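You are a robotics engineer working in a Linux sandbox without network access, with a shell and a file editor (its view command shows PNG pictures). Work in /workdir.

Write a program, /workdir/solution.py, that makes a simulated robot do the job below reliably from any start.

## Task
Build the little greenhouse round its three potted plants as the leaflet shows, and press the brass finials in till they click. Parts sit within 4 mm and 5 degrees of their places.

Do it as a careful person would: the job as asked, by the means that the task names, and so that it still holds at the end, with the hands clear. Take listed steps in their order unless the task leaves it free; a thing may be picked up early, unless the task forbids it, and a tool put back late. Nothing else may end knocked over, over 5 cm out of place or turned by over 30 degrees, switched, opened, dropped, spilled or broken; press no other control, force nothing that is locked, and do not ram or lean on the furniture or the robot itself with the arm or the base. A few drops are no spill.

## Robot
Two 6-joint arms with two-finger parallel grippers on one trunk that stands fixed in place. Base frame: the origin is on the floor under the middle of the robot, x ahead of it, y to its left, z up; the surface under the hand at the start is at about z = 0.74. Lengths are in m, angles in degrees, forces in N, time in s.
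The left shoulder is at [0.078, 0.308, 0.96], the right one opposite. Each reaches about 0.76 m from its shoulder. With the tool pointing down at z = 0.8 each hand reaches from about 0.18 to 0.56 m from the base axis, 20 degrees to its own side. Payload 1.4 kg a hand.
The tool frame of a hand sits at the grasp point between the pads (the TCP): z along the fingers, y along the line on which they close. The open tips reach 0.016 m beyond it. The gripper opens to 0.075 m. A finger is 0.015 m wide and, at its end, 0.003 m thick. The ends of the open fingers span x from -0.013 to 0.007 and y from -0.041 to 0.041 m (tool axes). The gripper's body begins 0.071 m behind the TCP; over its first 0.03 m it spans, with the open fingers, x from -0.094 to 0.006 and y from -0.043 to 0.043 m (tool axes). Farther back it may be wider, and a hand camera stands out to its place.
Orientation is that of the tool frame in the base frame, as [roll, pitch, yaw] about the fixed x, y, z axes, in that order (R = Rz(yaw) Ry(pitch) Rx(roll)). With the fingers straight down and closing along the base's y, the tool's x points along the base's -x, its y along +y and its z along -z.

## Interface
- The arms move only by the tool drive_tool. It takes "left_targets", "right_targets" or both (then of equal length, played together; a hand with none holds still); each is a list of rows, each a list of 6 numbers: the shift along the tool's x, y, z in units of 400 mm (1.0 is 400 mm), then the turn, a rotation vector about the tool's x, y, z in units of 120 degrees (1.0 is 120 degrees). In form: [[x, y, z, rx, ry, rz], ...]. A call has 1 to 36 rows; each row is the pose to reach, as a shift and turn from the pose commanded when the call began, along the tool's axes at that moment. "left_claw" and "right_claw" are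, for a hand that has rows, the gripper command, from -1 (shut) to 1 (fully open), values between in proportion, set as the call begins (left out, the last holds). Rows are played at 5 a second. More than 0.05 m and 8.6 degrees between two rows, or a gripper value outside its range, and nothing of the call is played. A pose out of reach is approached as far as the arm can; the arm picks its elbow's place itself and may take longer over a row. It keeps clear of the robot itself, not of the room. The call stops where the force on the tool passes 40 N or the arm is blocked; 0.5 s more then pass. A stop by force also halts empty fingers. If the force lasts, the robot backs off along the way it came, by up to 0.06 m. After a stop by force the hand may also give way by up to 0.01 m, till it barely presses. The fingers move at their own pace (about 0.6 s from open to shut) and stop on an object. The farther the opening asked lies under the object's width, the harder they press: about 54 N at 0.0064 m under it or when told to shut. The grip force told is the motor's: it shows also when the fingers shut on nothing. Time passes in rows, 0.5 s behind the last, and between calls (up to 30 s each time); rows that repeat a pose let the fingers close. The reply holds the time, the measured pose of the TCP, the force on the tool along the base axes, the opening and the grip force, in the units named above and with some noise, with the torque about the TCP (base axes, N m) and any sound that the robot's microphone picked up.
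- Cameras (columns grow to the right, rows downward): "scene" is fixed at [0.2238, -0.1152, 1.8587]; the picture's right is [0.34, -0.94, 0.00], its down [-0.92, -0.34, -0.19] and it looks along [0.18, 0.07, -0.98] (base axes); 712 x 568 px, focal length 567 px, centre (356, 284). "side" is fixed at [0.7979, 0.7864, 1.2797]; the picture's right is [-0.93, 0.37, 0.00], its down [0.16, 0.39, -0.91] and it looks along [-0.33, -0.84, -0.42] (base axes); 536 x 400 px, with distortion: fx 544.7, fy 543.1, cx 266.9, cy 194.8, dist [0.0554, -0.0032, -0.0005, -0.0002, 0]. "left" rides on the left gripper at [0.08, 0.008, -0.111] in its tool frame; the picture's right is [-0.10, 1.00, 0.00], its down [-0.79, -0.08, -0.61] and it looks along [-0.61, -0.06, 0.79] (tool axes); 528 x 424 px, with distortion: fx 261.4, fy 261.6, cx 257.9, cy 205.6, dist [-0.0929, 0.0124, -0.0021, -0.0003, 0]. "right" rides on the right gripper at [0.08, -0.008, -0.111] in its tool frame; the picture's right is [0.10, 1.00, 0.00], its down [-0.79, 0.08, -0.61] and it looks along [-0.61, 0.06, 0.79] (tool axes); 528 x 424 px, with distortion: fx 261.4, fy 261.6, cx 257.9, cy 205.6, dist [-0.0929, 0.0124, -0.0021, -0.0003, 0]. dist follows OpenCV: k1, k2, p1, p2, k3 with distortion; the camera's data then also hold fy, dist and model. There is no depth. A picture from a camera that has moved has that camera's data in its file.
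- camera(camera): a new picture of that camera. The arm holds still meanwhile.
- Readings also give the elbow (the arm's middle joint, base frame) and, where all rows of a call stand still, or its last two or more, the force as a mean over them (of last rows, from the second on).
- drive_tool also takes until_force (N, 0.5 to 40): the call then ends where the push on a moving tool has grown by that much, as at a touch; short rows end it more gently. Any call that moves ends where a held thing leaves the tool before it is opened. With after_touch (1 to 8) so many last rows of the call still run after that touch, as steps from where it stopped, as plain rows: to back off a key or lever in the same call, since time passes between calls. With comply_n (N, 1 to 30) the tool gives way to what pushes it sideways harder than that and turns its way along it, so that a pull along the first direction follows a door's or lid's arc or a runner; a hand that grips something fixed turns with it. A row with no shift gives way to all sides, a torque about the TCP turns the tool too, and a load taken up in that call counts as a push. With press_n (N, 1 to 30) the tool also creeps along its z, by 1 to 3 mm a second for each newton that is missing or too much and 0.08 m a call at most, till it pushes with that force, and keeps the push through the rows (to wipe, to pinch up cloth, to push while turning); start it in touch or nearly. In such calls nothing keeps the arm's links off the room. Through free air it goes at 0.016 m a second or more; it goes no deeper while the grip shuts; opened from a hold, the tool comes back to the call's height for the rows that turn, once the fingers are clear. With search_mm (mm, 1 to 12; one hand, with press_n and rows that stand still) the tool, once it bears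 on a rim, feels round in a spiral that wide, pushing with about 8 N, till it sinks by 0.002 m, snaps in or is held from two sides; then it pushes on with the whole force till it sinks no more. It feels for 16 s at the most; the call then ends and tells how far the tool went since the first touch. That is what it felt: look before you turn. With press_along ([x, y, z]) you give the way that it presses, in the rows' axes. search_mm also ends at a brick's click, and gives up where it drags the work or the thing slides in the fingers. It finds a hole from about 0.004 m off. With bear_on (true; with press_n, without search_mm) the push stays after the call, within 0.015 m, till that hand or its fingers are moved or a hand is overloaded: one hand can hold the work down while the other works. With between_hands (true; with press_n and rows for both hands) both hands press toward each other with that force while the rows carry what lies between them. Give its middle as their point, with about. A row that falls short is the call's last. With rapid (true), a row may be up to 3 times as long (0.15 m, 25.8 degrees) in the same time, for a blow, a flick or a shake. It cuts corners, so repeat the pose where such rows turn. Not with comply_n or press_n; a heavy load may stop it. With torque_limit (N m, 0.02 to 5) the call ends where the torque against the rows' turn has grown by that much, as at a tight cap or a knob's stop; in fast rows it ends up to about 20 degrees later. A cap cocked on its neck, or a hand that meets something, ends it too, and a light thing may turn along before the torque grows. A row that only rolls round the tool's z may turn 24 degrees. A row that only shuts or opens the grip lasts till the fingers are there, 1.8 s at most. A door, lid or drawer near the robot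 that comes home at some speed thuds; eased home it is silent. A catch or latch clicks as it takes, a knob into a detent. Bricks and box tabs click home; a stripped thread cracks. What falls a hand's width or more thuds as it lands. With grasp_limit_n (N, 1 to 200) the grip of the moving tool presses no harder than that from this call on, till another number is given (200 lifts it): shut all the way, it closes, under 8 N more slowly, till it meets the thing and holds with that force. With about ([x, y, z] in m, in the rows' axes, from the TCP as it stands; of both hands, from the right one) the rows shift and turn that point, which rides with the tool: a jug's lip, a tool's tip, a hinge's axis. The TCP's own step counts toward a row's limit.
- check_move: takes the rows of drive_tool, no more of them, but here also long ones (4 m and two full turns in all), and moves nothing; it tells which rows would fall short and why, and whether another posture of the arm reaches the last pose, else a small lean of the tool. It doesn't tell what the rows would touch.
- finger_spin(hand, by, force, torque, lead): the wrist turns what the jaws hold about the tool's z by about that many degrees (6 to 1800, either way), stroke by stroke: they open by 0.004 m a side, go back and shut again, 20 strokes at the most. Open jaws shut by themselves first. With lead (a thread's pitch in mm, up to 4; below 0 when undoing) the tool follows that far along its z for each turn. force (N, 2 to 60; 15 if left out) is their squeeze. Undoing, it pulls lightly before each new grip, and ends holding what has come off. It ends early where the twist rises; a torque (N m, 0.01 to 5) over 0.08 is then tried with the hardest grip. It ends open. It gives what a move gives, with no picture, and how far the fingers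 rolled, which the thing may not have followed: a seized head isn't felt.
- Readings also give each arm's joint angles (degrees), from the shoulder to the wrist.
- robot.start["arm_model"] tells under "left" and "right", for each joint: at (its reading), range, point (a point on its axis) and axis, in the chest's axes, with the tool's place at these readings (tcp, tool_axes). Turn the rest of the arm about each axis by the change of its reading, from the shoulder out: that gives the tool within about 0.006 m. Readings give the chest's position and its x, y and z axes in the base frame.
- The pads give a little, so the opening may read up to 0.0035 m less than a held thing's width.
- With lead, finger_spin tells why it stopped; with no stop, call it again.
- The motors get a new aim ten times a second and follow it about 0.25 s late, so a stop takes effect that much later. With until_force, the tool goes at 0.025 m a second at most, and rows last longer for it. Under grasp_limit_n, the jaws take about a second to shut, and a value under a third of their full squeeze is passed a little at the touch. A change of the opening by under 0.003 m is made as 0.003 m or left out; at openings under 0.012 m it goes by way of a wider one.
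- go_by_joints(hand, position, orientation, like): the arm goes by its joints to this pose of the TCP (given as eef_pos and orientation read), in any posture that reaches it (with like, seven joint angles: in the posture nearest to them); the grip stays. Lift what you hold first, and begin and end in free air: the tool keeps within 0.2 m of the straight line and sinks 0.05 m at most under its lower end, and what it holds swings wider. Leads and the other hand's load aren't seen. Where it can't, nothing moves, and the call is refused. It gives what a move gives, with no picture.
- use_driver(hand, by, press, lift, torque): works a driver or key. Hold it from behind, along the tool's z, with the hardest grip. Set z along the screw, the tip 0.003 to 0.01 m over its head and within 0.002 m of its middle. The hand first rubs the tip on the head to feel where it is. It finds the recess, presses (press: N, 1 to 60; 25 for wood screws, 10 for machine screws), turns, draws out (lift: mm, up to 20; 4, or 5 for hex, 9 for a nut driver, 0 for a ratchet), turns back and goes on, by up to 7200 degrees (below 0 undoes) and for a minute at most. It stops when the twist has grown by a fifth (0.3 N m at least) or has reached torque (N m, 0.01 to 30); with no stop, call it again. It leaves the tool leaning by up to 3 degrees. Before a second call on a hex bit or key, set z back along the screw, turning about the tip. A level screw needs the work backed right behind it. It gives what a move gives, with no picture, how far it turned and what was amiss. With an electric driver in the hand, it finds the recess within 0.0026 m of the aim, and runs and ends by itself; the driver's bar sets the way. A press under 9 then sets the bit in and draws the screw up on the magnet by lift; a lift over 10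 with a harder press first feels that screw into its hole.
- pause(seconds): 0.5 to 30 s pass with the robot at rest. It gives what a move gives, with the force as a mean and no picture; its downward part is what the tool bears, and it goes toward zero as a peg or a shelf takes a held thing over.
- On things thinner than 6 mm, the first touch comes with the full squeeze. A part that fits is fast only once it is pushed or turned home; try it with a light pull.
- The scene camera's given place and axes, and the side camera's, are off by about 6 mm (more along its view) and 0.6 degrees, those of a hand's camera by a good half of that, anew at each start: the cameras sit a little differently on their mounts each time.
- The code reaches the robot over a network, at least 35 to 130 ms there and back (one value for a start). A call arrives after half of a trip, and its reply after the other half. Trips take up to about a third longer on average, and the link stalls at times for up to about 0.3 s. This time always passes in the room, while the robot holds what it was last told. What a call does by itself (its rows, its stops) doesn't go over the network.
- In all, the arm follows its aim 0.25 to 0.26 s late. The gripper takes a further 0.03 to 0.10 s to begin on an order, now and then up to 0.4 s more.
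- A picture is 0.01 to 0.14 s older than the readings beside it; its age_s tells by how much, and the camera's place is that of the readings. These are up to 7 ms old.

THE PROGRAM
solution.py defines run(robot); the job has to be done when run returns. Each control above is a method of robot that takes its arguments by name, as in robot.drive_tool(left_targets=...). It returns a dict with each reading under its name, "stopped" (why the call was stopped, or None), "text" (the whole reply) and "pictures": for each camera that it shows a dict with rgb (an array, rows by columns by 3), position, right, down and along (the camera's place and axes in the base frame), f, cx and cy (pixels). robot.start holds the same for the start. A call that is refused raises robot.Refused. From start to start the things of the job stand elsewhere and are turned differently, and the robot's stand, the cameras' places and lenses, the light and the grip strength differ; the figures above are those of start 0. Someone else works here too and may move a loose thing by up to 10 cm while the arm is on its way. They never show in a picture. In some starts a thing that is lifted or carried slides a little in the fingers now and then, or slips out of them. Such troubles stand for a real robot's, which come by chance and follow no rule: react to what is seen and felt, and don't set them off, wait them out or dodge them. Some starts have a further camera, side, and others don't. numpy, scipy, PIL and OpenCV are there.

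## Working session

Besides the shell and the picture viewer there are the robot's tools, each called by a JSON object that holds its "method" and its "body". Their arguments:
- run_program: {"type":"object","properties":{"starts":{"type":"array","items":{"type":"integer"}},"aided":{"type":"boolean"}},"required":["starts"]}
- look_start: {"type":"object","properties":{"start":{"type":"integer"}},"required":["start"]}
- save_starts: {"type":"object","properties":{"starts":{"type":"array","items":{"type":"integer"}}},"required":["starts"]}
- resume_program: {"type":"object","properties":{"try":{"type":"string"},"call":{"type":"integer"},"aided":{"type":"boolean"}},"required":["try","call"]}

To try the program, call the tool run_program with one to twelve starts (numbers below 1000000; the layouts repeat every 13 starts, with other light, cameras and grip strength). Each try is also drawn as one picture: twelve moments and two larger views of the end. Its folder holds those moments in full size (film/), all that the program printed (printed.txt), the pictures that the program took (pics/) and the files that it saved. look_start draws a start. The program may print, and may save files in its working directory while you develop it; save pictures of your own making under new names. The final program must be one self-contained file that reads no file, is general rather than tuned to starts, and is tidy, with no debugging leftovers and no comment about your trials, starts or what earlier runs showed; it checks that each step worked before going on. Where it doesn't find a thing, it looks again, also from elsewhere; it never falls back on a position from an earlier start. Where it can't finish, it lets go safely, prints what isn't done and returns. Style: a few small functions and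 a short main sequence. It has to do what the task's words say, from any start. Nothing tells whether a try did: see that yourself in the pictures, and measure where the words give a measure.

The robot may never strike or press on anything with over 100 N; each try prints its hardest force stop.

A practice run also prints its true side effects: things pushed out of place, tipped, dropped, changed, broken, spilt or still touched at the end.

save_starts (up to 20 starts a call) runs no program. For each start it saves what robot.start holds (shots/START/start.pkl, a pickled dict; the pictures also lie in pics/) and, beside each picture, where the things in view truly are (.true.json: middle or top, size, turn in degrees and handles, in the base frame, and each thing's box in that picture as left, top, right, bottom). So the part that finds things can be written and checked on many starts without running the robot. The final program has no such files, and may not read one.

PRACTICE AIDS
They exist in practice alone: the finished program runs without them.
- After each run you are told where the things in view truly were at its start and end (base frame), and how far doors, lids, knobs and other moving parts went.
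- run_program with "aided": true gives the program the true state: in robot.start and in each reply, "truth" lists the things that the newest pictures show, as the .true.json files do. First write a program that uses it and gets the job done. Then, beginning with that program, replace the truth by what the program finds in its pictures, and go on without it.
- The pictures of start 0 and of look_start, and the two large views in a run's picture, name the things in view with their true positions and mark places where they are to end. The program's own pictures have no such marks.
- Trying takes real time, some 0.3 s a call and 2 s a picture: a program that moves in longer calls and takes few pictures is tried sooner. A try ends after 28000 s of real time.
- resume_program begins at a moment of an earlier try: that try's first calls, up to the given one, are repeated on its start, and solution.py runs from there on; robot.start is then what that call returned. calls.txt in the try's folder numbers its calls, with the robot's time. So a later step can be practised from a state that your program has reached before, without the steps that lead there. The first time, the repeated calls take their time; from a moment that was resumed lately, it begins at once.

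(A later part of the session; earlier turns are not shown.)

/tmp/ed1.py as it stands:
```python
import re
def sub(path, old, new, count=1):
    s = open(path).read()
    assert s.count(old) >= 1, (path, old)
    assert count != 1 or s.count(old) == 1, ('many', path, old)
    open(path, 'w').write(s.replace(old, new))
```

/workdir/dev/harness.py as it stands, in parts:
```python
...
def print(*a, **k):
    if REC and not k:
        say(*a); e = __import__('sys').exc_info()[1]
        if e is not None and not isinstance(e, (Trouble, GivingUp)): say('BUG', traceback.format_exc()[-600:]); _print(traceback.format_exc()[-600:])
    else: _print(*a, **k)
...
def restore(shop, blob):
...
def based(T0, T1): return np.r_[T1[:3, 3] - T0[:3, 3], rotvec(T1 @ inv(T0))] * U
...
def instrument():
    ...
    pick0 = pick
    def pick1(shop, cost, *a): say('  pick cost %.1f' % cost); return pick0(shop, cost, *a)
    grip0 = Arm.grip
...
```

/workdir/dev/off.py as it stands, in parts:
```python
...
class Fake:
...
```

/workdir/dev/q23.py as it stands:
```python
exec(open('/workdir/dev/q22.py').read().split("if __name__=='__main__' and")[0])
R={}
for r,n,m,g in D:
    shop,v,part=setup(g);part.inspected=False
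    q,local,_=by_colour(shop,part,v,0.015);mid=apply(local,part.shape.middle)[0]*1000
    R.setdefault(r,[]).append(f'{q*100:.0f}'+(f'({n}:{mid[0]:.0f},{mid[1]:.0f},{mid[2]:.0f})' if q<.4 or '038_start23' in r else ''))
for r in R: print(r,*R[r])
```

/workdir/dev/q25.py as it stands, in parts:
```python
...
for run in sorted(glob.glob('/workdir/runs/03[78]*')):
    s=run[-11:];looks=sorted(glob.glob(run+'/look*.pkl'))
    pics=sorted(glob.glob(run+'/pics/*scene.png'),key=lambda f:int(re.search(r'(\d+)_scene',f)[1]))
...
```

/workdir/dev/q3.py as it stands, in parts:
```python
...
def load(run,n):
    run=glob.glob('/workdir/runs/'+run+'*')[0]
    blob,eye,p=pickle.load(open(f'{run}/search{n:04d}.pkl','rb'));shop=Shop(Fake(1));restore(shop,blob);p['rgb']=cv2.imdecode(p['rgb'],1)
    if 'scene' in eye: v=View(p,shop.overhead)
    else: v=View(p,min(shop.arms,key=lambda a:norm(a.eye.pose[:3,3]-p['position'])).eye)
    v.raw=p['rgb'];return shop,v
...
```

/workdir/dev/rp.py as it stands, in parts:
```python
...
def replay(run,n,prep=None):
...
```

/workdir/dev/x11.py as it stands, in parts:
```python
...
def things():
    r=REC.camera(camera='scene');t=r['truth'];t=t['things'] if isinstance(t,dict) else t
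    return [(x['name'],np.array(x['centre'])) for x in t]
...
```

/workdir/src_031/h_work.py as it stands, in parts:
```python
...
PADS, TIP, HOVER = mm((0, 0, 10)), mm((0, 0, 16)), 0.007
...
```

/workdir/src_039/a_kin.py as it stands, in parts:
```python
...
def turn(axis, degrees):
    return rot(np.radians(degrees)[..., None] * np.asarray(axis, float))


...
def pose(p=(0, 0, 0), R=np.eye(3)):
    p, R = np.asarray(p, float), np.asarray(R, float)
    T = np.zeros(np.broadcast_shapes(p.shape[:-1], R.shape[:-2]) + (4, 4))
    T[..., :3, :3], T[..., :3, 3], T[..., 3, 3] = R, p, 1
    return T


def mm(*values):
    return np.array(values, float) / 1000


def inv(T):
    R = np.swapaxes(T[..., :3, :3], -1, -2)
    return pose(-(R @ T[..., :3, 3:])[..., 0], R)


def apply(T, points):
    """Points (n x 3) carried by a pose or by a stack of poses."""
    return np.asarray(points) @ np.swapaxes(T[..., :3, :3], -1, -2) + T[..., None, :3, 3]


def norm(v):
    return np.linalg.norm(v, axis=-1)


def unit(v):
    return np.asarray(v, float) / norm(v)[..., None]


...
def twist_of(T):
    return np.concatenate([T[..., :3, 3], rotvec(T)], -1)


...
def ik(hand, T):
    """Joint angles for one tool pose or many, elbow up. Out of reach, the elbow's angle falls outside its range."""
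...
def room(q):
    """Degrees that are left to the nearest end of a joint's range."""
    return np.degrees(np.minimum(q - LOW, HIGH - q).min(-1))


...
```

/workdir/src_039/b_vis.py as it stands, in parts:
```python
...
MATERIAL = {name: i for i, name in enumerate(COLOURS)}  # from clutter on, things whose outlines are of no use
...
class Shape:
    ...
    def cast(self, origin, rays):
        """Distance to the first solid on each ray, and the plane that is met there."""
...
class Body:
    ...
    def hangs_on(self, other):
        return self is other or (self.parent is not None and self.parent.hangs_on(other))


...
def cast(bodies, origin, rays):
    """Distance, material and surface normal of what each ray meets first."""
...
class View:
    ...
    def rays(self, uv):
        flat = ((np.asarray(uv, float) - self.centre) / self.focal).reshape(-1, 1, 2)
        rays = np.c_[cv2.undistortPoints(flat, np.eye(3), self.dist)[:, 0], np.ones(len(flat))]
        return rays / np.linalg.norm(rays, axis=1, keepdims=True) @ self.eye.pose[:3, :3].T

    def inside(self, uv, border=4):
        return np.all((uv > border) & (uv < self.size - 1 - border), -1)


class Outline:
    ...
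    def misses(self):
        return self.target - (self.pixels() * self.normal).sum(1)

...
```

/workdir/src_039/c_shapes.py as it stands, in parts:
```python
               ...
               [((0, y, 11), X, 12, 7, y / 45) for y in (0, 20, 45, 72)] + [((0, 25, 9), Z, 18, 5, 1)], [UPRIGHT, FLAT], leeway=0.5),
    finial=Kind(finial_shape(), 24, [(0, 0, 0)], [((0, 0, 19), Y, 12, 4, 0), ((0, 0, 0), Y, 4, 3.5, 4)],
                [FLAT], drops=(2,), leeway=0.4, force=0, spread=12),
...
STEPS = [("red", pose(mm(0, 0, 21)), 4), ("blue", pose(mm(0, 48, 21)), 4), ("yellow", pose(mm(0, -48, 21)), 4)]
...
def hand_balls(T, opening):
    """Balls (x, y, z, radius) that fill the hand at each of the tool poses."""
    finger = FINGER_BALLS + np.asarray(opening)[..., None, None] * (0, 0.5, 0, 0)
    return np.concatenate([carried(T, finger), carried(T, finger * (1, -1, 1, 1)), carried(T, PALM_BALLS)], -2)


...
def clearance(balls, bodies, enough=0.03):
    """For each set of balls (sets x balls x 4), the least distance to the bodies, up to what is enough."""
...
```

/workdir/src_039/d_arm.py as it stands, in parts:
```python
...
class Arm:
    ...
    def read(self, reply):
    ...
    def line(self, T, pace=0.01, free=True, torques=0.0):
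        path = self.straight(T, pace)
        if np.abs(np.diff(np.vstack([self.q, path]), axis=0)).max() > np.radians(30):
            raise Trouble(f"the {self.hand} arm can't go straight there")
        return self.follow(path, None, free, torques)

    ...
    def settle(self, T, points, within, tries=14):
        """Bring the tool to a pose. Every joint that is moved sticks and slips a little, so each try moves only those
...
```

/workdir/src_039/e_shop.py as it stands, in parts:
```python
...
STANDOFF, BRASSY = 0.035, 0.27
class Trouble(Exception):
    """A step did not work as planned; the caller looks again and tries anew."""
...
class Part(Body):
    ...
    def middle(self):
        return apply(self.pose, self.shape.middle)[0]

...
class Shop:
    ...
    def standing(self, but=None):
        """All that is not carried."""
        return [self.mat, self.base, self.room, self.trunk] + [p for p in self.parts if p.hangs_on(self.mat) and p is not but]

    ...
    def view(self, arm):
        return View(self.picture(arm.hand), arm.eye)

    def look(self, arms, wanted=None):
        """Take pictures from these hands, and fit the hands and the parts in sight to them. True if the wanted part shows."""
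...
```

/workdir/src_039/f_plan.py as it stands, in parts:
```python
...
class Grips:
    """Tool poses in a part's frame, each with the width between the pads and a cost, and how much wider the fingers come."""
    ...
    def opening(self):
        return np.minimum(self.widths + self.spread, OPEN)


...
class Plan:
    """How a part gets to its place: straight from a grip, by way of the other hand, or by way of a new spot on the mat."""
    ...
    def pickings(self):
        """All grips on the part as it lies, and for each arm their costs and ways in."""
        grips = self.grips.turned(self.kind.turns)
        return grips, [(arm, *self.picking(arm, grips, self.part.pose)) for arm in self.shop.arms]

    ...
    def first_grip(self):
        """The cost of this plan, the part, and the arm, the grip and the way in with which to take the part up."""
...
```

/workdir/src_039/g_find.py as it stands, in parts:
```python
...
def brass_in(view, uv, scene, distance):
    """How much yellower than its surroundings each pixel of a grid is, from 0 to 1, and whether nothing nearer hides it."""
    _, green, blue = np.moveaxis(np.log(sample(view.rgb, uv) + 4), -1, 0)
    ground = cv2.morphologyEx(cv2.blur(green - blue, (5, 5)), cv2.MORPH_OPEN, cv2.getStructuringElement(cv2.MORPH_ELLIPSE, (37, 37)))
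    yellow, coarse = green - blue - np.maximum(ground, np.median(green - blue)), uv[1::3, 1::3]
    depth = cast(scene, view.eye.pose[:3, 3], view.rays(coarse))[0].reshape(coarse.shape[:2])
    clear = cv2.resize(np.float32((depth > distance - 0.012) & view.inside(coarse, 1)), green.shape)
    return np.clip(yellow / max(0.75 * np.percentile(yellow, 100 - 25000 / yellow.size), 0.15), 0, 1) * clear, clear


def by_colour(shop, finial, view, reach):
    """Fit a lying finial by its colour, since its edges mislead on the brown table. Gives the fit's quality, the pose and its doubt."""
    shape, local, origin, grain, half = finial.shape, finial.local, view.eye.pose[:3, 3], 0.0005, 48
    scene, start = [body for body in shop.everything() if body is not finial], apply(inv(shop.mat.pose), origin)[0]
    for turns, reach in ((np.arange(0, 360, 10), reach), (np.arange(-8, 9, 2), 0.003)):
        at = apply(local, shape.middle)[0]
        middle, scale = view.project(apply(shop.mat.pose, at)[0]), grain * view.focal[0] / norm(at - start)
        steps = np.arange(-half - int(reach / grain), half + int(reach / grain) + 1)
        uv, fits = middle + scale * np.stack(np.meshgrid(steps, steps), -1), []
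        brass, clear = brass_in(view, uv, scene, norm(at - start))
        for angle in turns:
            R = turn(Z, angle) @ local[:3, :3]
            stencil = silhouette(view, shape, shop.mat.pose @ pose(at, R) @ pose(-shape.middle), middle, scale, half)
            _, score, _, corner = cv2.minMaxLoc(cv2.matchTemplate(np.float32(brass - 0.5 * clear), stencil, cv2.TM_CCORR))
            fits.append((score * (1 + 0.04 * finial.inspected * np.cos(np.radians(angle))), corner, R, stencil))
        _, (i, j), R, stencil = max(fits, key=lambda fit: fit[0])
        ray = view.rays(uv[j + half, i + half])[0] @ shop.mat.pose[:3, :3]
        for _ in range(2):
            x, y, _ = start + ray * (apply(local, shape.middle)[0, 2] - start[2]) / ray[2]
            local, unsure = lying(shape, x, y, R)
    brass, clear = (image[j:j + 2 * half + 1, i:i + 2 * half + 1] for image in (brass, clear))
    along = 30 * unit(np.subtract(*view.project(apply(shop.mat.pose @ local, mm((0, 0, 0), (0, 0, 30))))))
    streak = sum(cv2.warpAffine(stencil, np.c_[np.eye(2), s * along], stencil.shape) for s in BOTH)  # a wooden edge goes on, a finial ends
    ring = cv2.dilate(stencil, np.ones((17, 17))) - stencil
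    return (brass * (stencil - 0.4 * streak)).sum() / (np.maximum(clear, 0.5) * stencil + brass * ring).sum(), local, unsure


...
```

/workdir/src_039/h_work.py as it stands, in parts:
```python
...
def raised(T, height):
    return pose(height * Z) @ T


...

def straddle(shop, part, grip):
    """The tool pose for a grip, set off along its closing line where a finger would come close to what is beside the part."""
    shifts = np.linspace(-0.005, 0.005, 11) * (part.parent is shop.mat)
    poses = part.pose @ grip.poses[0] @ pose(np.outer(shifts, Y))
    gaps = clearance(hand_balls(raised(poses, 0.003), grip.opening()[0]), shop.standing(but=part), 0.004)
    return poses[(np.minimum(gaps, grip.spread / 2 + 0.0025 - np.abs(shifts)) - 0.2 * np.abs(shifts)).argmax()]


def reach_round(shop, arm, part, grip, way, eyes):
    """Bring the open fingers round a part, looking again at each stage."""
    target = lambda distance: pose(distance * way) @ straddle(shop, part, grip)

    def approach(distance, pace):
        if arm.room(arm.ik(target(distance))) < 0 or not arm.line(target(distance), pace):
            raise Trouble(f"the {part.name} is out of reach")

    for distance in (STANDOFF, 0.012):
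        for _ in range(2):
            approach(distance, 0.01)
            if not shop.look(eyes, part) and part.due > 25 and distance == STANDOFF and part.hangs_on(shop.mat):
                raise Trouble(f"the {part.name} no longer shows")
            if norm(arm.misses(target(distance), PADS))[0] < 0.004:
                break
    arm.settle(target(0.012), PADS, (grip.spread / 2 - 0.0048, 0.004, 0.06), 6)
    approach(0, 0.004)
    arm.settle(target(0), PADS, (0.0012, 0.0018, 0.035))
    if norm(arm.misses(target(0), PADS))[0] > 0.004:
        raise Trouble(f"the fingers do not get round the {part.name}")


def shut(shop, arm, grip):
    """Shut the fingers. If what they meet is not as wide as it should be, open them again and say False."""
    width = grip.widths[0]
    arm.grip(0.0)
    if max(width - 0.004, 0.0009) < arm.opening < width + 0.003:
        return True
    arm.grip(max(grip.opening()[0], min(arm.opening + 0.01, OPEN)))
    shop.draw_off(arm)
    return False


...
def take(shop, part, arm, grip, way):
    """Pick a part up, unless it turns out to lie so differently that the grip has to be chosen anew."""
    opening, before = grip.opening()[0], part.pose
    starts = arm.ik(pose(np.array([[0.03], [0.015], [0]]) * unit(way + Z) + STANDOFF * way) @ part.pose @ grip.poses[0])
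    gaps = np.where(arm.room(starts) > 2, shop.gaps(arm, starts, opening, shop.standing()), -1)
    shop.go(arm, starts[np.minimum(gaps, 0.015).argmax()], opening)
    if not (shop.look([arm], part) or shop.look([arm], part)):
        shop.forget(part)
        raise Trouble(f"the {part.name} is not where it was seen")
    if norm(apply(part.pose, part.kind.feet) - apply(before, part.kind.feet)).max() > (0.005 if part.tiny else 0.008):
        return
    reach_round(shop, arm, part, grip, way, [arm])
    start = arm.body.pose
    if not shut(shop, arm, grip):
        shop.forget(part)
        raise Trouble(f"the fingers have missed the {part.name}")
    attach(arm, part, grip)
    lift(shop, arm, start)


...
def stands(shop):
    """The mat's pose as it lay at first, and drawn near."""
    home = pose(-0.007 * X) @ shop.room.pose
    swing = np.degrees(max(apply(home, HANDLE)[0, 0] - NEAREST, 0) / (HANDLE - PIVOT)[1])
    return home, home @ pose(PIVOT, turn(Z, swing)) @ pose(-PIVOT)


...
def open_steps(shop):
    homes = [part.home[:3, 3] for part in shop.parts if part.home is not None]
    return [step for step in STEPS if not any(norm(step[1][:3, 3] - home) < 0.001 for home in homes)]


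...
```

View /tmp/a.jpg

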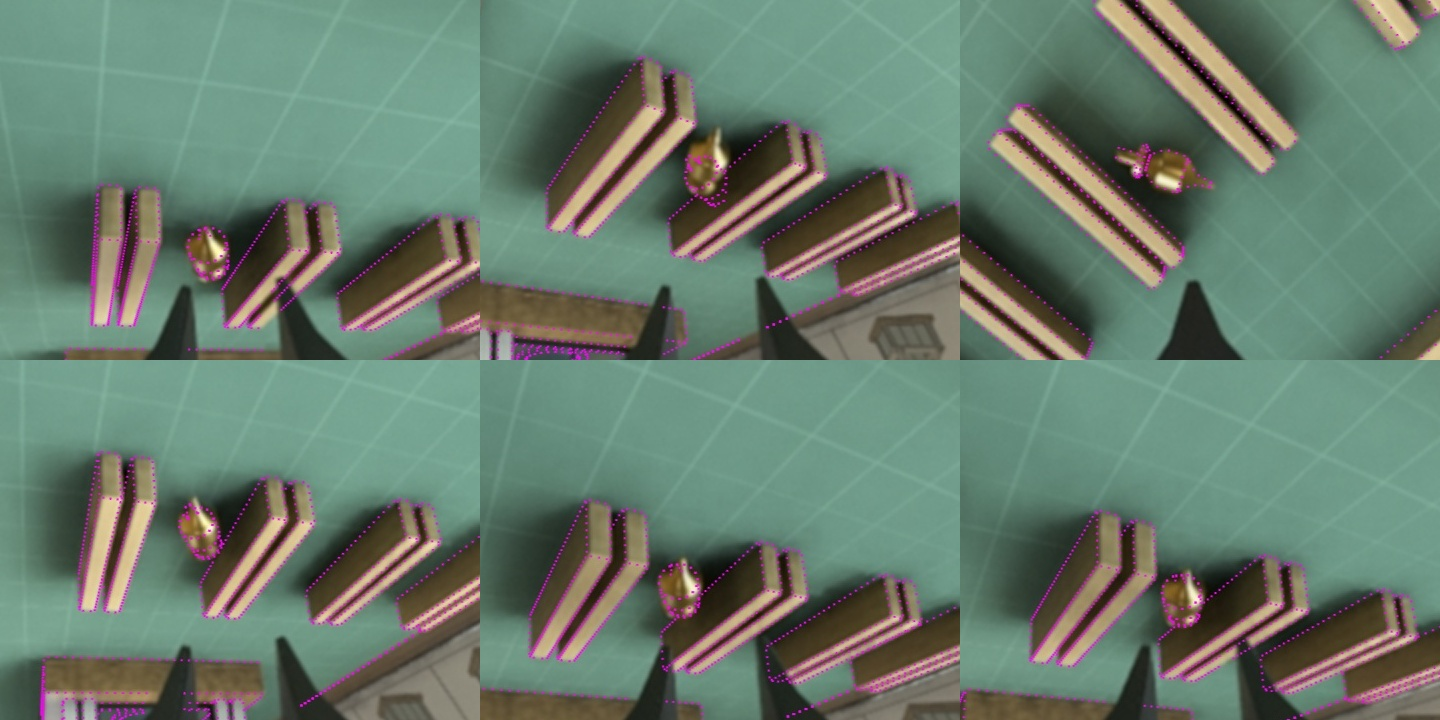

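```bash
cd /workdir && cat dev/q22.py; cat dev/q24.py; grep -n "def cast" -A22 src/b_vis.py; grep -n "^TONES\|^MATERIAL" -B1 -A8 src/b_vis.py | head -40
```

```text
exec(open('/workdir/dev/rp.py').read().split("if __name__=='__main__':\n    run=")[0])
D=pickle.load(open('/workdir/dev/findata.pkl','rb'))
def setup(g):
    shop=Shop(Fake(1));restore(shop,g['blob']);arm=shop.arms[HANDS.index(g['hand'])]
    eye=Body('eye',None,None,g['eye']);f,c,d=g['cam']
    v=View(dict(rgb=g['raw'],f=f[0],fy=f[1],cx=c[0]+.5,cy=c[1]+.5,dist=d),eye);v.raw=g['raw']
    return shop,v,shop.parts[g['w']]
if __name__=='__main__' and sys.argv[0].endswith('q22.py'):
    tiles=[];S=130
    for r,n,m,g in D[::8]:
        shop,v,part=setup(g);c=v.project(part.middle()[None])[0];h=int(32*v.focal[0]/1000/norm(part.middle()-v.eye.pose[:3,3]))
        crop=lambda im:cv2.resize(cv2.getRectSubPix(im.astype(np.float32),(2*h,2*h),tuple(c)),(S,S),interpolation=cv2.INTER_NEAREST)
        l=np.log(v.rgb+4);y=crop(l[...,1]-l[...,2]);y2=crop(l[...,1]-l[...,2]-0.6*(l[...,0]-l[...,1]))
        t=[crop(v.rgb)[...,::-1]]+[np.repeat(np.clip((a-np.median(a))*400+60,0,255)[...,None],3,2) for a in (y,y2)]
        t=np.hstack(t).astype(np.uint8).copy();cv2.putText(t,f'{r[2]}.{r[9:]}:{n}',(2,12),0,.4,(0,255,255),1);tiles.append(t)
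    tiles+=[0*tiles[0]]*(-len(tiles)%4)
    cv2.imwrite('/tmp/a.jpg',np.vstack([np.hstack(tiles[i:i+4]) for i in range(0,len(tiles),4)]))
"""quality of finial colour fit in logged searches: candidates"""
exec(open('/workdir/dev/rp.py').read().split("if __name__=='__main__':\n    run=")[0])
for f in sorted(glob.glob('/workdir/runs/03[5-8]*/search*.pkl')):
    blob,eye,p=pickle.load(open(f,'rb'));shop=Shop(Fake(1));restore(shop,blob)
    if (eye=='scene camera')!=(sys.argv[1]=='o') or 'finial' not in missing(shop): continue
    p['rgb']=cv2.imdecode(p['rgb'],1)
    if eye!='scene camera':
        arm=min(shop.arms,key=lambda a:norm(a.eye.pose[:3,3]-p['position']));v=View(p,arm.eye)
    else:
        v=View(p,shop.overhead)
        for n in [n for n in missing(shop) if n!='finial']:
            m,part=max(sightings(shop,v,n),key=lambda s:s[0],default=(0,None))
            if m>.3: shop.parts.append(part)
    s=f.split('/runs/')[1].replace('_start','.').replace('/search',':')[1:-4]+f' L{int(f.split("start")[1].split("/")[0])%13}'
    for score,x,y,R in candidates(shop,v,'finial',FLAT,4):
        part=Part('finial',shop.mat,*lying(KINDS['finial'].shape,x,y,R));q,local,_=by_colour(shop,part,v,0.006);mid=apply(local,part.shape.middle)[0]*1000
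        if q>.3 or score>.4: s+=f' | {mid[0]:.0f},{mid[1]:.0f},{np.degrees(np.arctan2(local[1,2],local[0,2])):.0f} s{score*100:.0f} q{q*100:.0f}'
    if '|' in s: print(s,flush=True)
43:    def cast(self, origin, rays):
44-        """Distance to the first solid on each ray, and the plane that is met there."""
45-        slope = rays @ self.planes[:, :3].T
46-        t = (self.planes[:, 3] - self.planes[:, :3] @ origin) / np.where(np.abs(slope) < 1e-9, 1e-9, slope)
47-        entering = np.where(slope <= -1e-9, t, -np.inf)
48-        enter = np.maximum.reduceat(entering, self.starts, 1)
49-        leave = np.minimum.reduceat(np.where(slope > -1e-9, t, np.inf), self.starts, 1)
50-        enter[(enter > leave) | (enter < 0) | (self.material == MATERIAL["glass"])] = np.inf
51-        first = enter.argmin(1)
52-        return enter.min(1), np.where(self.owner == first[:, None], entering, -np.inf).argmax(1)
53-
54-    def distance(self, points):
55-        """How far points lie outside the shape, at least; negative inside."""
56-        heights = self.planes[:, :3].astype(np.float32) @ points.T.astype(np.float32) - self.planes[:, 3:].astype(np.float32)
57-        return np.min([part.max(0) for part in np.split(heights, self.starts[1:])], 0)
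58-
59-
60-def slab(outline, lo, hi, material, axis=2):
61-    """A convex outline drawn out along an axis."""
62-    outline = np.asarray(outline, float)
63-    return np.insert(outline, axis, lo, 1), np.insert(outline, axis, hi, 1), material
64-
65-
--
107:def cast(bodies, origin, rays):
108-    """Distance, material and surface normal of what each ray meets first."""
109-    depth = np.full(len(rays), np.inf)
110-    material = np.full(len(rays), MATERIAL["unknown"])
111-    normal = np.zeros((len(rays), 3))
112-    for body in bodies:
113-        T, shape = body.pose, body.shape
114-        o, d = (origin - T[:3, 3]) @ T[:3, :3], rays @ T[:3, :3] + 1e-12
115-        t0, t1 = (shape.low - o) / d, (shape.high - o) / d
116-        near = np.flatnonzero(np.maximum(np.minimum(t0, t1).max(1), 0) <= np.minimum(np.maximum(t0, t1).min(1), depth))
117-        if len(near):
118-            t, plane = shape.cast(o, d[near])
119-            hit = t < depth[near]
120-            near, plane = near[hit], plane[hit]
121-            depth[near], material[near] = t[hit], shape.material[shape.owner[plane]]
122-            normal[near] = shape.planes[plane, :3] @ T[:3, :3].T
123-    return depth, material, normal
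124-
125-
126-def sample(image, uv):
127-    flat = uv.reshape(len(uv), -1, 2).astype(np.float32)
128-    return cv2.remap(image, flat, None, cv2.INTER_LINEAR, borderMode=cv2.BORDER_REPLICATE).reshape(*uv.shape[:-1], -1)
129-
8-               clutter=(1, 1, 1), aloe=(52, 76, 44), moss=(82, 132, 54), houseleek=(95, 99, 88))
9:MATERIAL = {name: i for i, name in enumerate(COLOURS)}  # from clutter on, things whose outlines are of no use
10-
11-
12-def tones(rgb):
13-    """Colour as log brightness (played down, since shade changes it) and two log colour ratios."""
14-    r, g, b = np.moveaxis(np.log(np.asarray(rgb, np.float32) + 12), -1, 0)
15-    return np.stack([0.15 * (r + g + b), r - g, 0.7 * (b - 0.5 * (r + g))], -1)
16-
17-
18:TONES = tones(list(COLOURS.values()))
19-
20-
21-class Shape:
22-    """A union of convex solids, each a (lower outline, upper outline, material) in mm. Glass is felt but not seen."""
23-
24-    def __init__(self, solids):
25-        planes, edges = [], []
26-        for a, b, material in solids:
```

```bash
cd /workdir && cat > dev/q28.py <<'E'
"""finial colour fits on logged looks of a run: q28.py RUN from to"""
exec(open('/workdir/dev/rp.py').read().split("if __name__=='__main__':\n    run=")[0])
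run=glob.glob('/workdir/runs/'+sys.argv[1]+'*')[0];a,b=map(int,sys.argv[2:4]);out=[];keep=None;tiles=[]
for f in sorted(glob.glob(run+'/look*.pkl')):
    n=int(f[-8:-4])
    if not a<=n<=b: continue
    blob,hands,w,pics=pickle.load(open(f,'rb'));shop=Shop(Fake(1));restore(shop,blob)
    if w is None or not shop.parts[w].tiny: continue
    def prep(shop,part):
        if keep is not None and len(sys.argv)>4: part.local=keep
    _p=print;print=lambda *a,**k:None
    shop,views,part=replay(run,n,prep);print=_p;keep=part.local
    m=apply(part.local,mm(0,0,19))[0]*1000;e=unit(views[0].eye.pose[:3,3]-part.middle())@part.pose[:3,2]
    out.append(f'{n}:q{part.shown*100:.0f} {m[0]:.0f},{m[1]:.0f} y{np.degrees(np.arctan2(part.local[1,2],part.local[0,2])):.0f} e{e:.1f}')
print(' | '.join(out))
E
python dev/q28.py 039_start56 920 1160 keep; time python dev/q23.py > /tmp/q23_old.txt; tail -30 /tmp/q23_old.txt | cut -c1-250
```

```text
927:q51 -18,237 y108 e0.8 | 933:q49 -18,237 y108 e0.8 | 935:q51 -19,238 y104 e0.9 | 937:q65 -18,238 y112 e0.9 | 939:q66 -19,238 y110 e0.9 | 967:q43 -19,237 y108 e0.8 | 969:q53 -19,237 y110 e0.9 | 971:q39 -19,236 y118 e0.9 | 973:q51 -18,236 y132 e0.9 | 975:q40 -17,235 y108 e0.9 | 1003:q52 -19,237 y110 e0.8 | 1005:q53 -19,237 y110 e0.9 | 1007:q52 -20,238 y104 e0.9 | 1009:q64 -19,238 y108 e0.9 | 1011:q56 -19,238 y116 e0.9 | 1039:q45 -20,238 y108 e0.8 | 1041:q39 -18,238 y136 e0.8 | 1043:q34 -24,239 y126 e0.9 | 1045:q41 -18,238 y142 e0.9 | 1074:q22 -18,238 y142 e0.8 | 1075:q22 -18,238 y142 e0.8 | 1082:q38 -18,237 y112 e-0.1 | 1090:q37 -17,237 y120 e0.8 | 1092:q28 -15,236 y156 e0.7 | 1094:q22 -15,236 y156 e0.9 | 1096:q43 4,229 y110 e0.7 | 1098:q63 -16,237 y132 e0.9 | 1126:q30 -11,229 y148 e0.8 | 1132:q29 2,212 y80 e0.4 | 1133:q30 2,211 y82 e0.4 | 1140:q4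 2,211 y82 e0.1 | 1146:q41 -17,238 y110 e0.8 | 1148:q25 -17,238 y110 e0.9 | 1150:q25 -17,238 y110 e0.9 | 1159:q27 -17,238 y110 e0.8 | 1160:q27 -12,230 y146 e0.7
036_start18 49 51 52 50
036_start28 53 55 59 51 54 56 58
036_start51 47 45 44 42 47 46
036_start7 35(166:-227,195,-3) 36(168:-228,194,-3) 40(170:-227,194,-3) 36(172:-228,195,-3) 45 47 45
037_start16 55 65 74 71 52 53 54 55 59 63 67 67 66 66 65 66 67 69
037_start20 50 58 57 49 49 51 50 51 54 64 71 72 59 59 61 68 73 72 60 62 61 67 65 49 51 50 52 53 50 52 52 63 69 69 70 51 52 52 54 54 54 55 56 54 57 57 59
037_start25 51 52 45 48 47 56 3(1787:-216,239,6) 3(1788:-215,239,6)
037_start35 51 52 51 47 50 57
038_start21 53 54 53 54 51 52 53 54 53 53 51 52 42 42 53 52 48 55 59 58 59 61 53 49 64 62 63 60 53 53 55 59 65 70 65 52 49 50 51 52 52 47 49 42 59 42 48 43 45 44 18(1933:-260,153,-3) 16(1936:-268,166,-3) 19(1937:-271,169,-3) 4(2011:-263,185,-3) 3(201
038_start23 52(149:-119,399,6) 52(150:-119,399,6) 66(156:-120,398,6) 66(157:-120,398,6) 50(167:-256,382,-3) 50(168:-256,382,-3) 69(178:-120,398,6) 75(180:-120,398,6) 71(182:-119,399,6) 50(206:-256,382,-3) 53(208:-256,382,-3) 56(210:-256,382,-3) 52(13
038_start38 45 45 60 60 48 48 41 41 34(381:-223,182,-3) 43 41 42 43 42 42 55 42 42 41 43 43 42 42 57 41 41 56 64 64 64 50 50 51 58 58 62 69 73 72
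038_start41 38(201:-174,454,-3) 37(207:-175,454,-3) 39(209:-175,454,-3) 50 37(233:-242,293,-3) 47 50 55 47 48 48 49 51 61 67 66 68 67 73 79 76
real	0m23.963s
user	0m32.421s
sys	0m0.522s
```

```bash
cd /workdir && python - <<'E'
exec(open('/tmp/ed1.py').read())
sub('src/g_find.py','''    """How much yellower than its surroundings each pixel of a grid is, from 0 to 1, and whether nothing nearer hides it."""''','''    """How much yellower than its surroundings each pixel of a grid is, from 0 to 1, and whether it is clear of wood and nearer things."""''')
sub('src/g_find.py','''    depth = cast(scene, view.eye.pose[:3, 3], view.rays(coarse))[0].reshape(coarse.shape[:2])
    clear = cv2.resize(np.float32((depth > distance - 0.012) & view.inside(coarse, 1)), green.shape)
    return np.clip(yellow / max(0.75 * np.percentile(yellow, 100 - 25000 / yellow.size), 0.15), 0, 1) * clear, clear
''','''    depth, material = (image.reshape(coarse.shape[:2]) for image in cast(scene, view.eye.pose[:3, 3], view.rays(coarse))[:2])
    wood = cv2.dilate(np.uint8(material == MATERIAL["wood"]), np.ones((2, 2)))
    clear = cv2.resize(np.float32((depth > distance - 0.012) & view.inside(coarse, 1) & (wood == 0)), green.shape)
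    return np.clip(yellow / max(0.75 * np.percentile(yellow * clear, 100 - 25000 / yellow.size), 0.15), 0, 1) * clear, clear
''')
E
python dev/q28.py 039_start56 920 1160 keep; python dev/q23.py | cut -c1-250
```

```text
927:q53 -18,237 y108 e0.8 | 933:q51 -19,237 y112 e0.8 | 935:q53 -19,238 y104 e0.9 | 937:q72 -18,238 y112 e0.9 | 939:q74 -19,238 y110 e0.9 | 967:q49 -19,237 y108 e0.8 | 969:q61 -19,237 y110 e0.9 | 971:q50 -19,236 y118 e0.9 | 973:q73 -19,237 y112 e0.9 | 975:q44 -17,236 y108 e0.9 | 1003:q55 -19,237 y110 e0.8 | 1005:q62 -19,237 y110 e0.9 | 1007:q54 -20,238 y104 e0.9 | 1009:q72 -19,238 y108 e0.9 | 1011:q73 -19,238 y116 e0.9 | 1039:q50 -20,238 y108 e0.8 | 1041:q52 -19,238 y126 e0.9 | 1043:q53 -23,238 y126 e0.9 | 1045:q62 -18,238 y120 e0.9 | 1074:q59 -21,237 y130 e0.8 | 1075:q59 -21,237 y130 e0.8 | 1082:q39 -18,237 y112 e-0.1 | 1090:q51 -17,237 y120 e0.8 | 1092:q56 -16,236 y122 e0.9 | 1094:q29 -10,233 y94 e0.5 | 1096:q-0 -10,233 y94 e0.5 | 1098:q76 -17,237 y118 e0.9 | 1126:q57 -21,237 y130 e0.8 | 1132:q44 -19,236 y130 e0.8 | 1133:q39 -21,237 y128 e0.8 | 1140:q39 -18,239 y114 e0.0 | 1146:q52 -17,237 y120 e0.8 | 1148:q42 -16,238 y162 e0.6 | 1150:q56 -17,237 y116 e0.9 | 1159:q47 -17,237 y122 e0.8 | 1160:q47 -17,236 y122 e0.8
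036_start18 49 51 52 50
036_start28 53 55 59 51 54 56 58
036_start51 47 45 44 42 47 46
036_start7 42 44 48 46 47 49 49
037_start16 56 67 75 74 53 56 57 55 59 63 67 67 66 66 65 66 67 69
037_start20 50 58 58 49 49 51 50 51 54 64 71 72 60 62 66 68 73 72 62 69 68 73 73 49 51 51 53 53 50 52 52 63 69 69 70 51 52 52 54 54 54 55 56 54 57 57 59
037_start25 69 69 45 66 66 72 3(1787:-215,239,6) 2(1788:-215,239,6)
037_start35 52 54 53 50 54 62
038_start21 53 54 53 54 51 52 53 54 53 53 51 52 46 46 53 52 52 55 59 58 59 61 53 49 73 73 71 74 53 53 55 59 65 76 81 52 49 50 51 52 52 53 49 51 59 49 48 49 45 45 18(1933:-260,153,-3) 16(1936:-268,166,-3) 19(1937:-271,169,-3) 4(2011:-263,185,-3) 3(201
038_start23 52(149:-119,399,6) 52(150:-119,399,6) 66(156:-120,398,6) 66(157:-120,398,6) 50(167:-256,382,-3) 50(168:-256,382,-3) 69(178:-120,398,6) 76(180:-120,398,6) 70(182:-121,398,6) 50(206:-256,382,-3) 53(208:-256,382,-3) 56(210:-256,382,-3) 52(13
038_start38 45 45 60 60 48 48 41 41 34(381:-223,182,-3) 43 41 42 43 43 42 56 42 43 42 44 43 44 44 58 42 41 57 68 66 68 50 50 56 64 67 62 69 73 72
038_start41 38(201:-174,454,-3) 37(207:-175,454,-3) 39(209:-175,454,-3) 50 37(233:-242,293,-3) 47 50 55 47 48 48 49 51 61 68 67 69 70 73 79 79
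```

```bash
cd /workdir && python - <<'E'
exec(open('/tmp/ed1.py').read())
sub('src/g_find.py','''    for turns, reach in ((np.arange(0, 360, 10), reach), (np.arange(-8, 9, 2), 0.003)):
''','''    end_on = finial.inspected and abs(unit(origin - finial.middle()) @ finial.pose[:3, 2]) > 0.7
    for turns, reach in (([0], reach), ([0], 0.003)) if end_on else ((range(0, 360, 10), reach), (range(-8, 9, 2), 0.003)):
''')
E
python dev/q28.py 039_start56 920 1160 keep; python dev/q24.py o > /tmp/q24o.txt; cut -c1-200 /tmp/q24o.txt | head -60
```

```text
927:q52 -18,238 y104 e0.8 | 933:q50 -18,238 y104 e0.8 | 935:q53 -19,237 y104 e0.9 | 937:q71 -18,237 y104 e0.9 | 939:q72 -19,237 y104 e0.9 | 967:q49 -20,237 y104 e0.8 | 969:q59 -19,236 y104 e0.9 | 971:q50 -20,237 y104 e0.9 | 973:q70 -19,237 y104 e0.9 | 975:q42 -19,237 y104 e0.8 | 1003:q54 -19,237 y104 e0.8 | 1005:q61 -19,237 y104 e0.9 | 1007:q55 -20,237 y104 e0.9 | 1009:q70 -19,239 y104 e0.9 | 1011:q72 -19,237 y104 e0.9 | 1039:q49 -20,238 y104 e0.8 | 1041:q52 -19,238 y104 e0.9 | 1043:q46 -22,238 y104 e0.8 | 1045:q57 -18,238 y104 e0.9 | 1074:q60 -21,236 y130 e0.8 | 1075:q59 -22,237 y130 e0.8 | 1082:q39 -18,237 y112 e-0.1 | 1090:q49 -16,237 y112 e0.8 | 1092:q55 -16,236 y112 e0.9 | 1094:q32 -10,233 y96 e0.5 | 1096:q0 -10,233 y96 e0.5 | 1098:q67 -17,237 y96 e0.9 | 1126:q56 -21,238 y130 e0.8 | 1132:q43 -19,236 y130 e0.8 | 1133:q43 -19,236 y130 e0.8 | 1140:q38 -19,239 y114 e0.0 | 1146:q50 -17,238 y114 e0.8 | 1148:q54 -18,237 y114 e0.9 | 1150:q56 -18,237 y114 e0.9 | 1159:q47 -18,237 y114 e0.8 | 1160:q47 -17,238 y114 e0.8
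35.0:0008 L0 | -80,331,-165 s44 q47 | -201,252,25 s43 q44
35.1:0008 L1 | -199,288,-180 s46 q43 | -19,323,94 s43 q33
35.11:0008 L11 | -79,160,136 s48 q40 | -197,58,-12 s38 q38
35.9:0008 L9 | -194,170,42 s57 q45 | -196,262,129 s57 q41 | -192,258,-44 s15 q31
36.18:0008 L5 | -184,115,155 s44 q41 | -211,313,118 s35 q35 | -218,-220,86 s22 q44 | -183,115,-24 s18 q39
36.28:0008 L2 | -174,454,-133 s41 q34 | -242,293,-100 s34 q35
36.28:0287 L2 | -8,141,46 s53 q42 | -63,154,-93 s43 q37 | -10,139,-132 s13 q40
36.51:0008 L12 | -89,335,46 s47 q37 | -225,193,78 s34 q36
36.51:0356 L12 | -84,327,-133 s43 q36
36.51:0429 L12 | -94,331,-131 s41 q39
36.7:0008 L7 | -126,102,-175 s43 q44 | -228,194,-83 s35 q31
37.16:0008 L3 | -17,150,-139 s51 q43 | -121,326,129 s47 q45
37.16:0190 L3 | -115,331,125 s50 q44
37.16:1061 L3 | -162,-78,68 s47 q43 | -163,-82,-110 s13 q37
37.16:1078 L3 | -162,-78,68 s47 q43 | -163,-82,-110 s14 q37
37.20:0008 L7 | -126,102,-177 s44 q46 | -227,193,98 s32 q31
37.20:0257 L7 | -228,193,-80 s33 q31
37.25:0008 L12 | -91,331,-125 s38 q41 | -223,184,-68 s31 q30
37.25:0039 L12 | -223,184,-68 s30 q31
37.25:0169 L12 | -223,184,-70 s30 q30
37.25:0218 L12 | -223,184,-68 s30 q30
37.25:0275 L12 | -223,184,-68 s30 q30
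37.25:0309 L12 | -87,329,-131 s39 q41 | -222,117,108 s26 q37
37.25:1689 L12 | -221,118,106 s25 q34
37.25:1748 L12 | -221,118,106 s26 q36
37.35:0008 L9 | -196,262,127 s54 q43 | -194,170,40 s54 q46
37.35:0978 L9 | -205,262,125 s46 q44
38.21:0008 L8 | -161,331,-137 s39 q45 | -233,214,-12 s30 q35
38.21:0189 L8 | -233,214,-14 s29 q35
38.21:0283 L8 | -234,214,-14 s29 q34
38.21:0371 L8 | -233,214,-12 s29 q34
38.21:0465 L8 | -233,214,-14 s29 q35
38.21:1319 L8 | -167,329,-135 s37 q42 | -188,32,174 s27 q40
38.21:1670 L8 | 116,-111,-87 s42 q41
38.21:1766 L8 | 68,-114,135 s34 q39
38.21:1786 L8 | 69,-113,127 s33 q39
38.21:1902 L8 | 116,-111,-83 s41 q40
38.21:1944 L8 | 116,-111,-84 s42 q42
38.21:2026 L8 | 116,-111,-87 s42 q41
38.21:2057 L8 | 68,-114,127 s33 q37
38.23:0008 L10 | -119,399,27 s53 q42 | -257,382,74 s40 q37
38.23:0175 L10 | -256,382,70 s39 q37
38.38:0008 L12 | -91,332,-129 s52 q43 | -224,186,109 s29 q31 | -86,337,42 s18 q33
38.38:0208 L12 | -225,193,81 s30 q34
38.38:0291 L12 | -225,192,83 s28 q33
38.38:0348 L12 | -225,192,87 s28 q32
38.38:0496 L12 | -224,183,-71 s28 q31
38.38:0586 L12 | -225,191,87 s28 q32
38.38:0607 L12 | -225,192,87 s29 q32
38.41:0008 L2 | -174,456,46 s40 q31 | -244,294,80 s32 q31 | 202,-416,2 s21 q33
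```

```bash
cd /workdir && python - <<'E'
exec(open('/tmp/ed1.py').read())
s=open('src/h_work.py').read()
a=s.index('def straddle(');b=s.index('def shut(')
s=s[:a]+'''def straddle(shop, part, grip):
    """A grip set off a little where a finger would come close to what is beside the part. For a finial, which the pads
    turn square, it may also be turned and opened less."""
    T, count = part.pose @ grip.poses[0], 5 if part.tiny else 1
    shift, yaw, less = np.array(list(itertools.product(range(-5, 6), (0, -8, 8, -16, 16)[:count], (0, 2.5, 5)[:count]))).T
    poses = pose(apply(T, PADS), turn(Z, yaw)) @ pose(-apply(T, PADS)) @ T @ pose(np.outer(shift / 1000, Y))
    gaps = 1000 * clearance(hand_balls(raised(poses, 0.003), grip.opening() - less / 1000), shop.standing(but=part), 0.004)
    slack = 500 * grip.spread + 2.5 - less / 2 - np.abs(shift) - np.abs(yaw) / 10
    i = (np.minimum(gaps, slack) + 0.2 * slack).argmax()
    return Grips(inv(part.pose) @ poses[i:i + 1], grip.widths, grip.costs, grip.spread - less[i] / 1000)


def last_halt(shop, part, grip, way):
    """How far short of a grip the fingers can still be lined up without catching on what stands beside the part."""
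    distances = mm(12, 18, 24)
    poses = pose(distances[:, None, None] * way) @ part.pose @ grip.poses[0] @ pose(mm((0, -6, 0), (0, 0, 0), (0, 6, 0)))
    return distances[(clearance(hand_balls(poses, grip.opening()[0]), shop.standing(but=part)).min(1) > 0.003).argmax()]


def reach_round(shop, arm, part, grip, way, eyes, halt=0.012):
    """Bring the open fingers round a part, looking again at each stage."""
    target = lambda distance: pose(distance * way) @ part.pose @ grip.poses[0]

    def approach(distance, pace):
        if arm.room(arm.ik(target(distance))) < 0 or not arm.line(target(distance), pace):
            raise Trouble(f"the {part.name} is out of reach")

    for distance in (STANDOFF, halt):
        for _ in range(2):
            approach(distance, 0.01)
            if not shop.look(eyes, part) and part.due > 25 and distance == STANDOFF and part.hangs_on(shop.mat):
                raise Trouble(f"the {part.name} no longer shows")
            if norm(arm.misses(target(distance), PADS))[0] < 0.004:
                break
    arm.settle(target(halt), PADS, (max(grip.spread / 2 - 0.0048, 0.0012), 0.004, 0.06), 6)
    approach(0, 0.004)
    arm.settle(target(0), PADS, (0.0012, 0.0018, 0.035))
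    if norm(arm.misses(target(0), PADS))[0] > 0.004:
        part.inspected = False
        raise Trouble(f"the fingers do not get round the {part.name}")


'''+s[b:]
open('src/h_work.py','w').write(s)
sub('src/h_work.py','''    reach_round(shop, arm, part, grip, way, [arm])
    start = arm.body.pose
    if not shut(shop, arm, grip):
''','''    fitted = straddle(shop, part, grip)
    if fitted.spread < grip.spread:
        arm.grip(fitted.opening()[0])
    reach_round(shop, arm, part, fitted, way, [arm], last_halt(shop, part, fitted, way))
    start = arm.body.pose
    if not shut(shop, arm, fitted):
''')
E
cat > dev/q29.py <<'E'
"""straddle/last_halt for a logged look: q29.py RUN N"""
exec(open('/workdir/dev/rp.py').read().split("if __name__=='__main__':\n    run=")[0])
run=glob.glob('/workdir/runs/'+sys.argv[1]+'*')[0]
for n in map(int,sys.argv[2:]):
    shop,views,part=replay(run,n)
    i=next(i for i,s in enumerate(STEPS) if s[0]==part.name and any(s is o for o in open_steps(shop)))
    t=time.time();cost,_,*first=Plan(shop,part,STEPS[i][1],STEPS[i][2]/1000).first_grip();print('cost %.1f'%cost,'%.1fs'%(time.time()-t),'at',apply(part.local,part.shape.middle)[0]*1000)
    if first:
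        arm,grip,way=first;f=straddle(shop,part,grip);T=part.pose@f.poses[0]
        print(arm.hand,'w',grip.widths*1000,'tilt %.0f'%np.degrees(np.arccos(-T[2,2])),'way',way,'off',twist_of(inv(grip.poses[0])@f.poses[0])*U,'spread',f.spread,'halt',last_halt(shop,part,f,way),
          'gap',[clearance(hand_balls(raised(part.pose@g.poses,0.003),g.opening()),shop.standing(but=part))*1000 for g in (grip,f)])
E
python dev/q29.py 039_start56 927 1140; grep -n "finial" runs/038_start21/log.txt | awk -F'[][]' '$2>1600 && $2<1800' | cut -c1-170 | head -30
```

```text
927 finial 0.52 [(np.float64(0.57), 28)] [ 0.  -3.6  3.3  0.   0.   0. ] 1.0s
cost 3.5 0.3s at [-17.9 235.6   5.9]
left w [12.] tilt 38 way [-0.1  0.3  0.9] off [ 0.1 -0.1 -0.   4.9 -0.   6.3] spread 0.007 halt 0.024 gap [array([0.4]), array([2.6])]
1140 finial 0.38 [(np.float64(0.55), 46)] [ 0.   3.1 -1.9 20.   0.  -0. ] 0.3s
cost 3.8 0.3s at [-17.9 236.9   5.9]
left w [12.] tilt 38 way [-0.1  0.3  0.9] off [-0.2  1.7  0.1  9.7  0.  12.7] spread 0.007 halt 0.024 gap [array([-0.6]), array([2.9])]
871:[1607]   look r [ 0.4  1.4  0.5  0.  -0.1  0.2] l [-1.  -0.2  1.3 -0.  -0.3 -0.3] finial 0.76 [-0.1  0.   1.3  0.5 -0.4 -0. ] sd [0.9 0.4 0.4 0.9 3.2 1.7]
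873:[1619]   look r [ 0.2  0.6  0.3  0.  -0.1  0.1] l [-0.2 -0.3  0.1 -0.  -0.  -0.1] finial 0.81 [ 0.1  0.   0.  -0.  -0.3 -0. ] sd [0.7 0.3 0.3 0.7 2.9 1.8]
877:[1624]   look r [-0.1 -0.1 -0.3  0.1  0.1 -0.1] l [-0.1 -0.2  0.1 -0.  -0.  -0. ] finial 0.72 [ 0.1 -0.1 -0.2  0.  -0.4 -0. ] sd [1.4 0.4 0.4 0.8 3.3 1.8]
879:[1628]   look r [-0.2  0.2 -0.2 -0.   0.   0. ] l [-0.1 -0.2 -0.   0.  -0.  -0. ] finial 0.12 [0. 0. 0. 0. 0. 0.] sd [6.2 6.2 1.5 1.5 1.5 7.2]
880:[1628] A setback: the finial does not show at its place.
881:[1628] peer (['finial', 'finial'], ([  0.7, -77.1]))
883:[1632]   search eye ['finial', 'finial'] [('finial', 0.63, [113.0, -94.0, 6.0]), ('finial', 0.55, [57.0, -102.0, 6.0])]
884:[1640]   look r [ 2.   4.7  4.5  0.1 -0.8  0.4] finial 0.81 [ 0.  -0.8 -0.2 -0.6  0.  -0. ] sd [0.5 0.7 0.8 2.  1.  1. ]
885:[1643]   look r [ 2.3  2.8  3.1  0.1 -0.5  0. ] finial 0.76 [   0.    -0.5   33.4 -179.     0.     0. ] sd [0.6 0.6 0.6 1.5 1.  1. ]
888:[1643] A setback: no grip on the finial will do.
889:[1643] peer (['finial'], ([ 115.8, -110.8]))
891:[1647]   search eye ['finial'] [('finial', 0.61, [113.0, -94.0, 6.0])]
892:[1653]   look r [ 1.   4.9  4.   0.2 -0.5  0.4] finial 0.74 [ 0.  -0.6  0.3 -0.4  0.  -0. ] sd [0.5 0.7 0.7 1.7 1.  1. ]
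895:[1653] A setback: no grip on the finial will do.
896:[1653] peer (['finial'], ([  68.4, -113.8]))
898:[1657]   search eye ['finial'] [('finial', 0.61, [81.0, -125.0, 6.0])]
899:[1663]   look r [-2.8  2.2  0.6  0.1  0.4  0.4] finial 0.65 [ 0.   0.  -0.1  0.4  0.  -0. ] sd [0.5 1.  0.6 2.4 1.  1. ]
902:[1663] A setback: no grip on the finial will do.
903:[1663] peer (['finial'], ([ 116.3, -111.2]))
905:[1667]   search eye ['finial'] []
906:[1670]   search scene camera ['finial'] [('finial', 0.13, [-257.0, 185.0, -3.0])]
907:[1670] peer (['finial'], ([-256.9,  168.1]))
909:[1674]   search eye ['finial'] []
910:[1674] peer (['finial'], ([-180.,  420.]))
912:[1678]   search eye ['finial'] []
913:[1678] peer (['finial'], ([ 10., 420.]))
915:[1682]   search eye ['finial'] []
916:[1682] peer (['finial'], ([-180.,  270.]))
918:[1686]   search eye ['finial'] []
919:[1686] peer (['finial'], ([ 10., 270.]))
```

```bash
cd /workdir && python dev/q29.py 038_start21 1653 1663; cat > /tmp/t.py <<'E'
exec(open('/workdir/dev/rp.py').read().split("if __name__=='__main__':\n    run=")[0])
run=glob.glob('/workdir/runs/038_start21*')[0]
shop,views,part=replay(run,1653)
print('mat',based(shop.room.pose,shop.mat.pose),shop.mat.pose[:3,3],part.middle(),part.pose[:3,2])
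for stand in stands(shop):
  shop.mat.local=stand
  P=Plan(shop,part,STEPS[15][1],.008)
  grips,options=P.pickings()
  for arm,costs,ways in options: 
    T=part.pose@grips.poses;ok=(np.abs(T[:,2,1])<.1)&(T[:,2,2]<0.1)
    print(arm.hand,np.sort(costs)[:3],'reach',(arm.room(arm.ik(T[ok]))>3).sum(),ok.sum())
E
python /tmp/t.py
```

```text
1653 finial 0.49 [(np.float64(0.79), 41)] [ 0.2  0.1 -0.4  2.   0.  -0. ] 0.3s
cost inf 0.1s at [ 116.1 -110.6    5.9]
1663 finial 0.50 [(np.float64(0.7), 39)] [ 0.1  0.4 -0.3  0.   0.   0. ] 0.6s
cost inf 0.1s at [  69.  -113.4    5.9]
1653 finial 0.49 [(np.float64(0.79), 41)] [ 0.2  0.1 -0.4  2.   0.  -0. ] 0.3s
mat [-4.4  3.5 -0.   0.  -0.   0.6] [ 0.5 -0.1  0.7] [ 0.6 -0.2  0.8] [ 0.2 -1.   0. ]
left [inf inf inf] reach 0 138
right [inf inf inf] reach 0 138
left [inf inf inf] reach 20 138
right [inf inf inf] reach 0 138
```

```bash
cd /workdir && python - <<'E'
exec(open('/tmp/ed1.py').read())
sub('src/c_shapes.py','''[((0, 0, 19), Y, 12, 4, 0), ((0, 0, 0), Y, 4, 3.5, 4)],''','''[((0, 0, 19), Y, 12, 4, 0), ((0, 0, 0), Y, 4, 3.5, 4), ((0, 0, 17), Z, 34, 4, 12)],''')
E
python dev/q29.py 038_start21 1653 1663; python dev/q29.py 039_start56 927; python /tmp/t.py
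```

```text
1653 finial 0.49 [(np.float64(0.79), 41)] [ 0.2  0.1 -0.4  2.   0.  -0. ] 0.2s
cost inf 0.1s at [ 116.1 -110.6    5.9]
1663 finial 0.50 [(np.float64(0.7), 39)] [ 0.1  0.4 -0.3  0.   0.   0. ] 0.5s
cost inf 0.1s at [  69.  -113.4    5.9]
927 finial 0.52 [(np.float64(0.57), 28)] [ 0.  -3.6  3.3  0.   0.   0. ] 1.0s
cost 3.5 0.4s at [-17.9 235.6   5.9]
left w [12.] tilt 38 way [-0.1  0.3  0.9] off [ 0.1 -0.1 -0.   4.9 -0.   6.3] spread 0.007 halt 0.024 gap [array([0.4]), array([2.6])]
1653 finial 0.49 [(np.float64(0.79), 41)] [ 0.2  0.1 -0.4  2.   0.  -0. ] 0.3s
mat [-4.4  3.5 -0.   0.  -0.   0.6] [ 0.5 -0.1  0.7] [ 0.6 -0.2  0.8] [ 0.2 -1.   0. ]
left [inf inf inf] reach 0 1338
right [inf inf inf] reach 192 1338
left [inf inf inf] reach 20 1338
right [4.4 4.4 4.4] reach 240 1338
```

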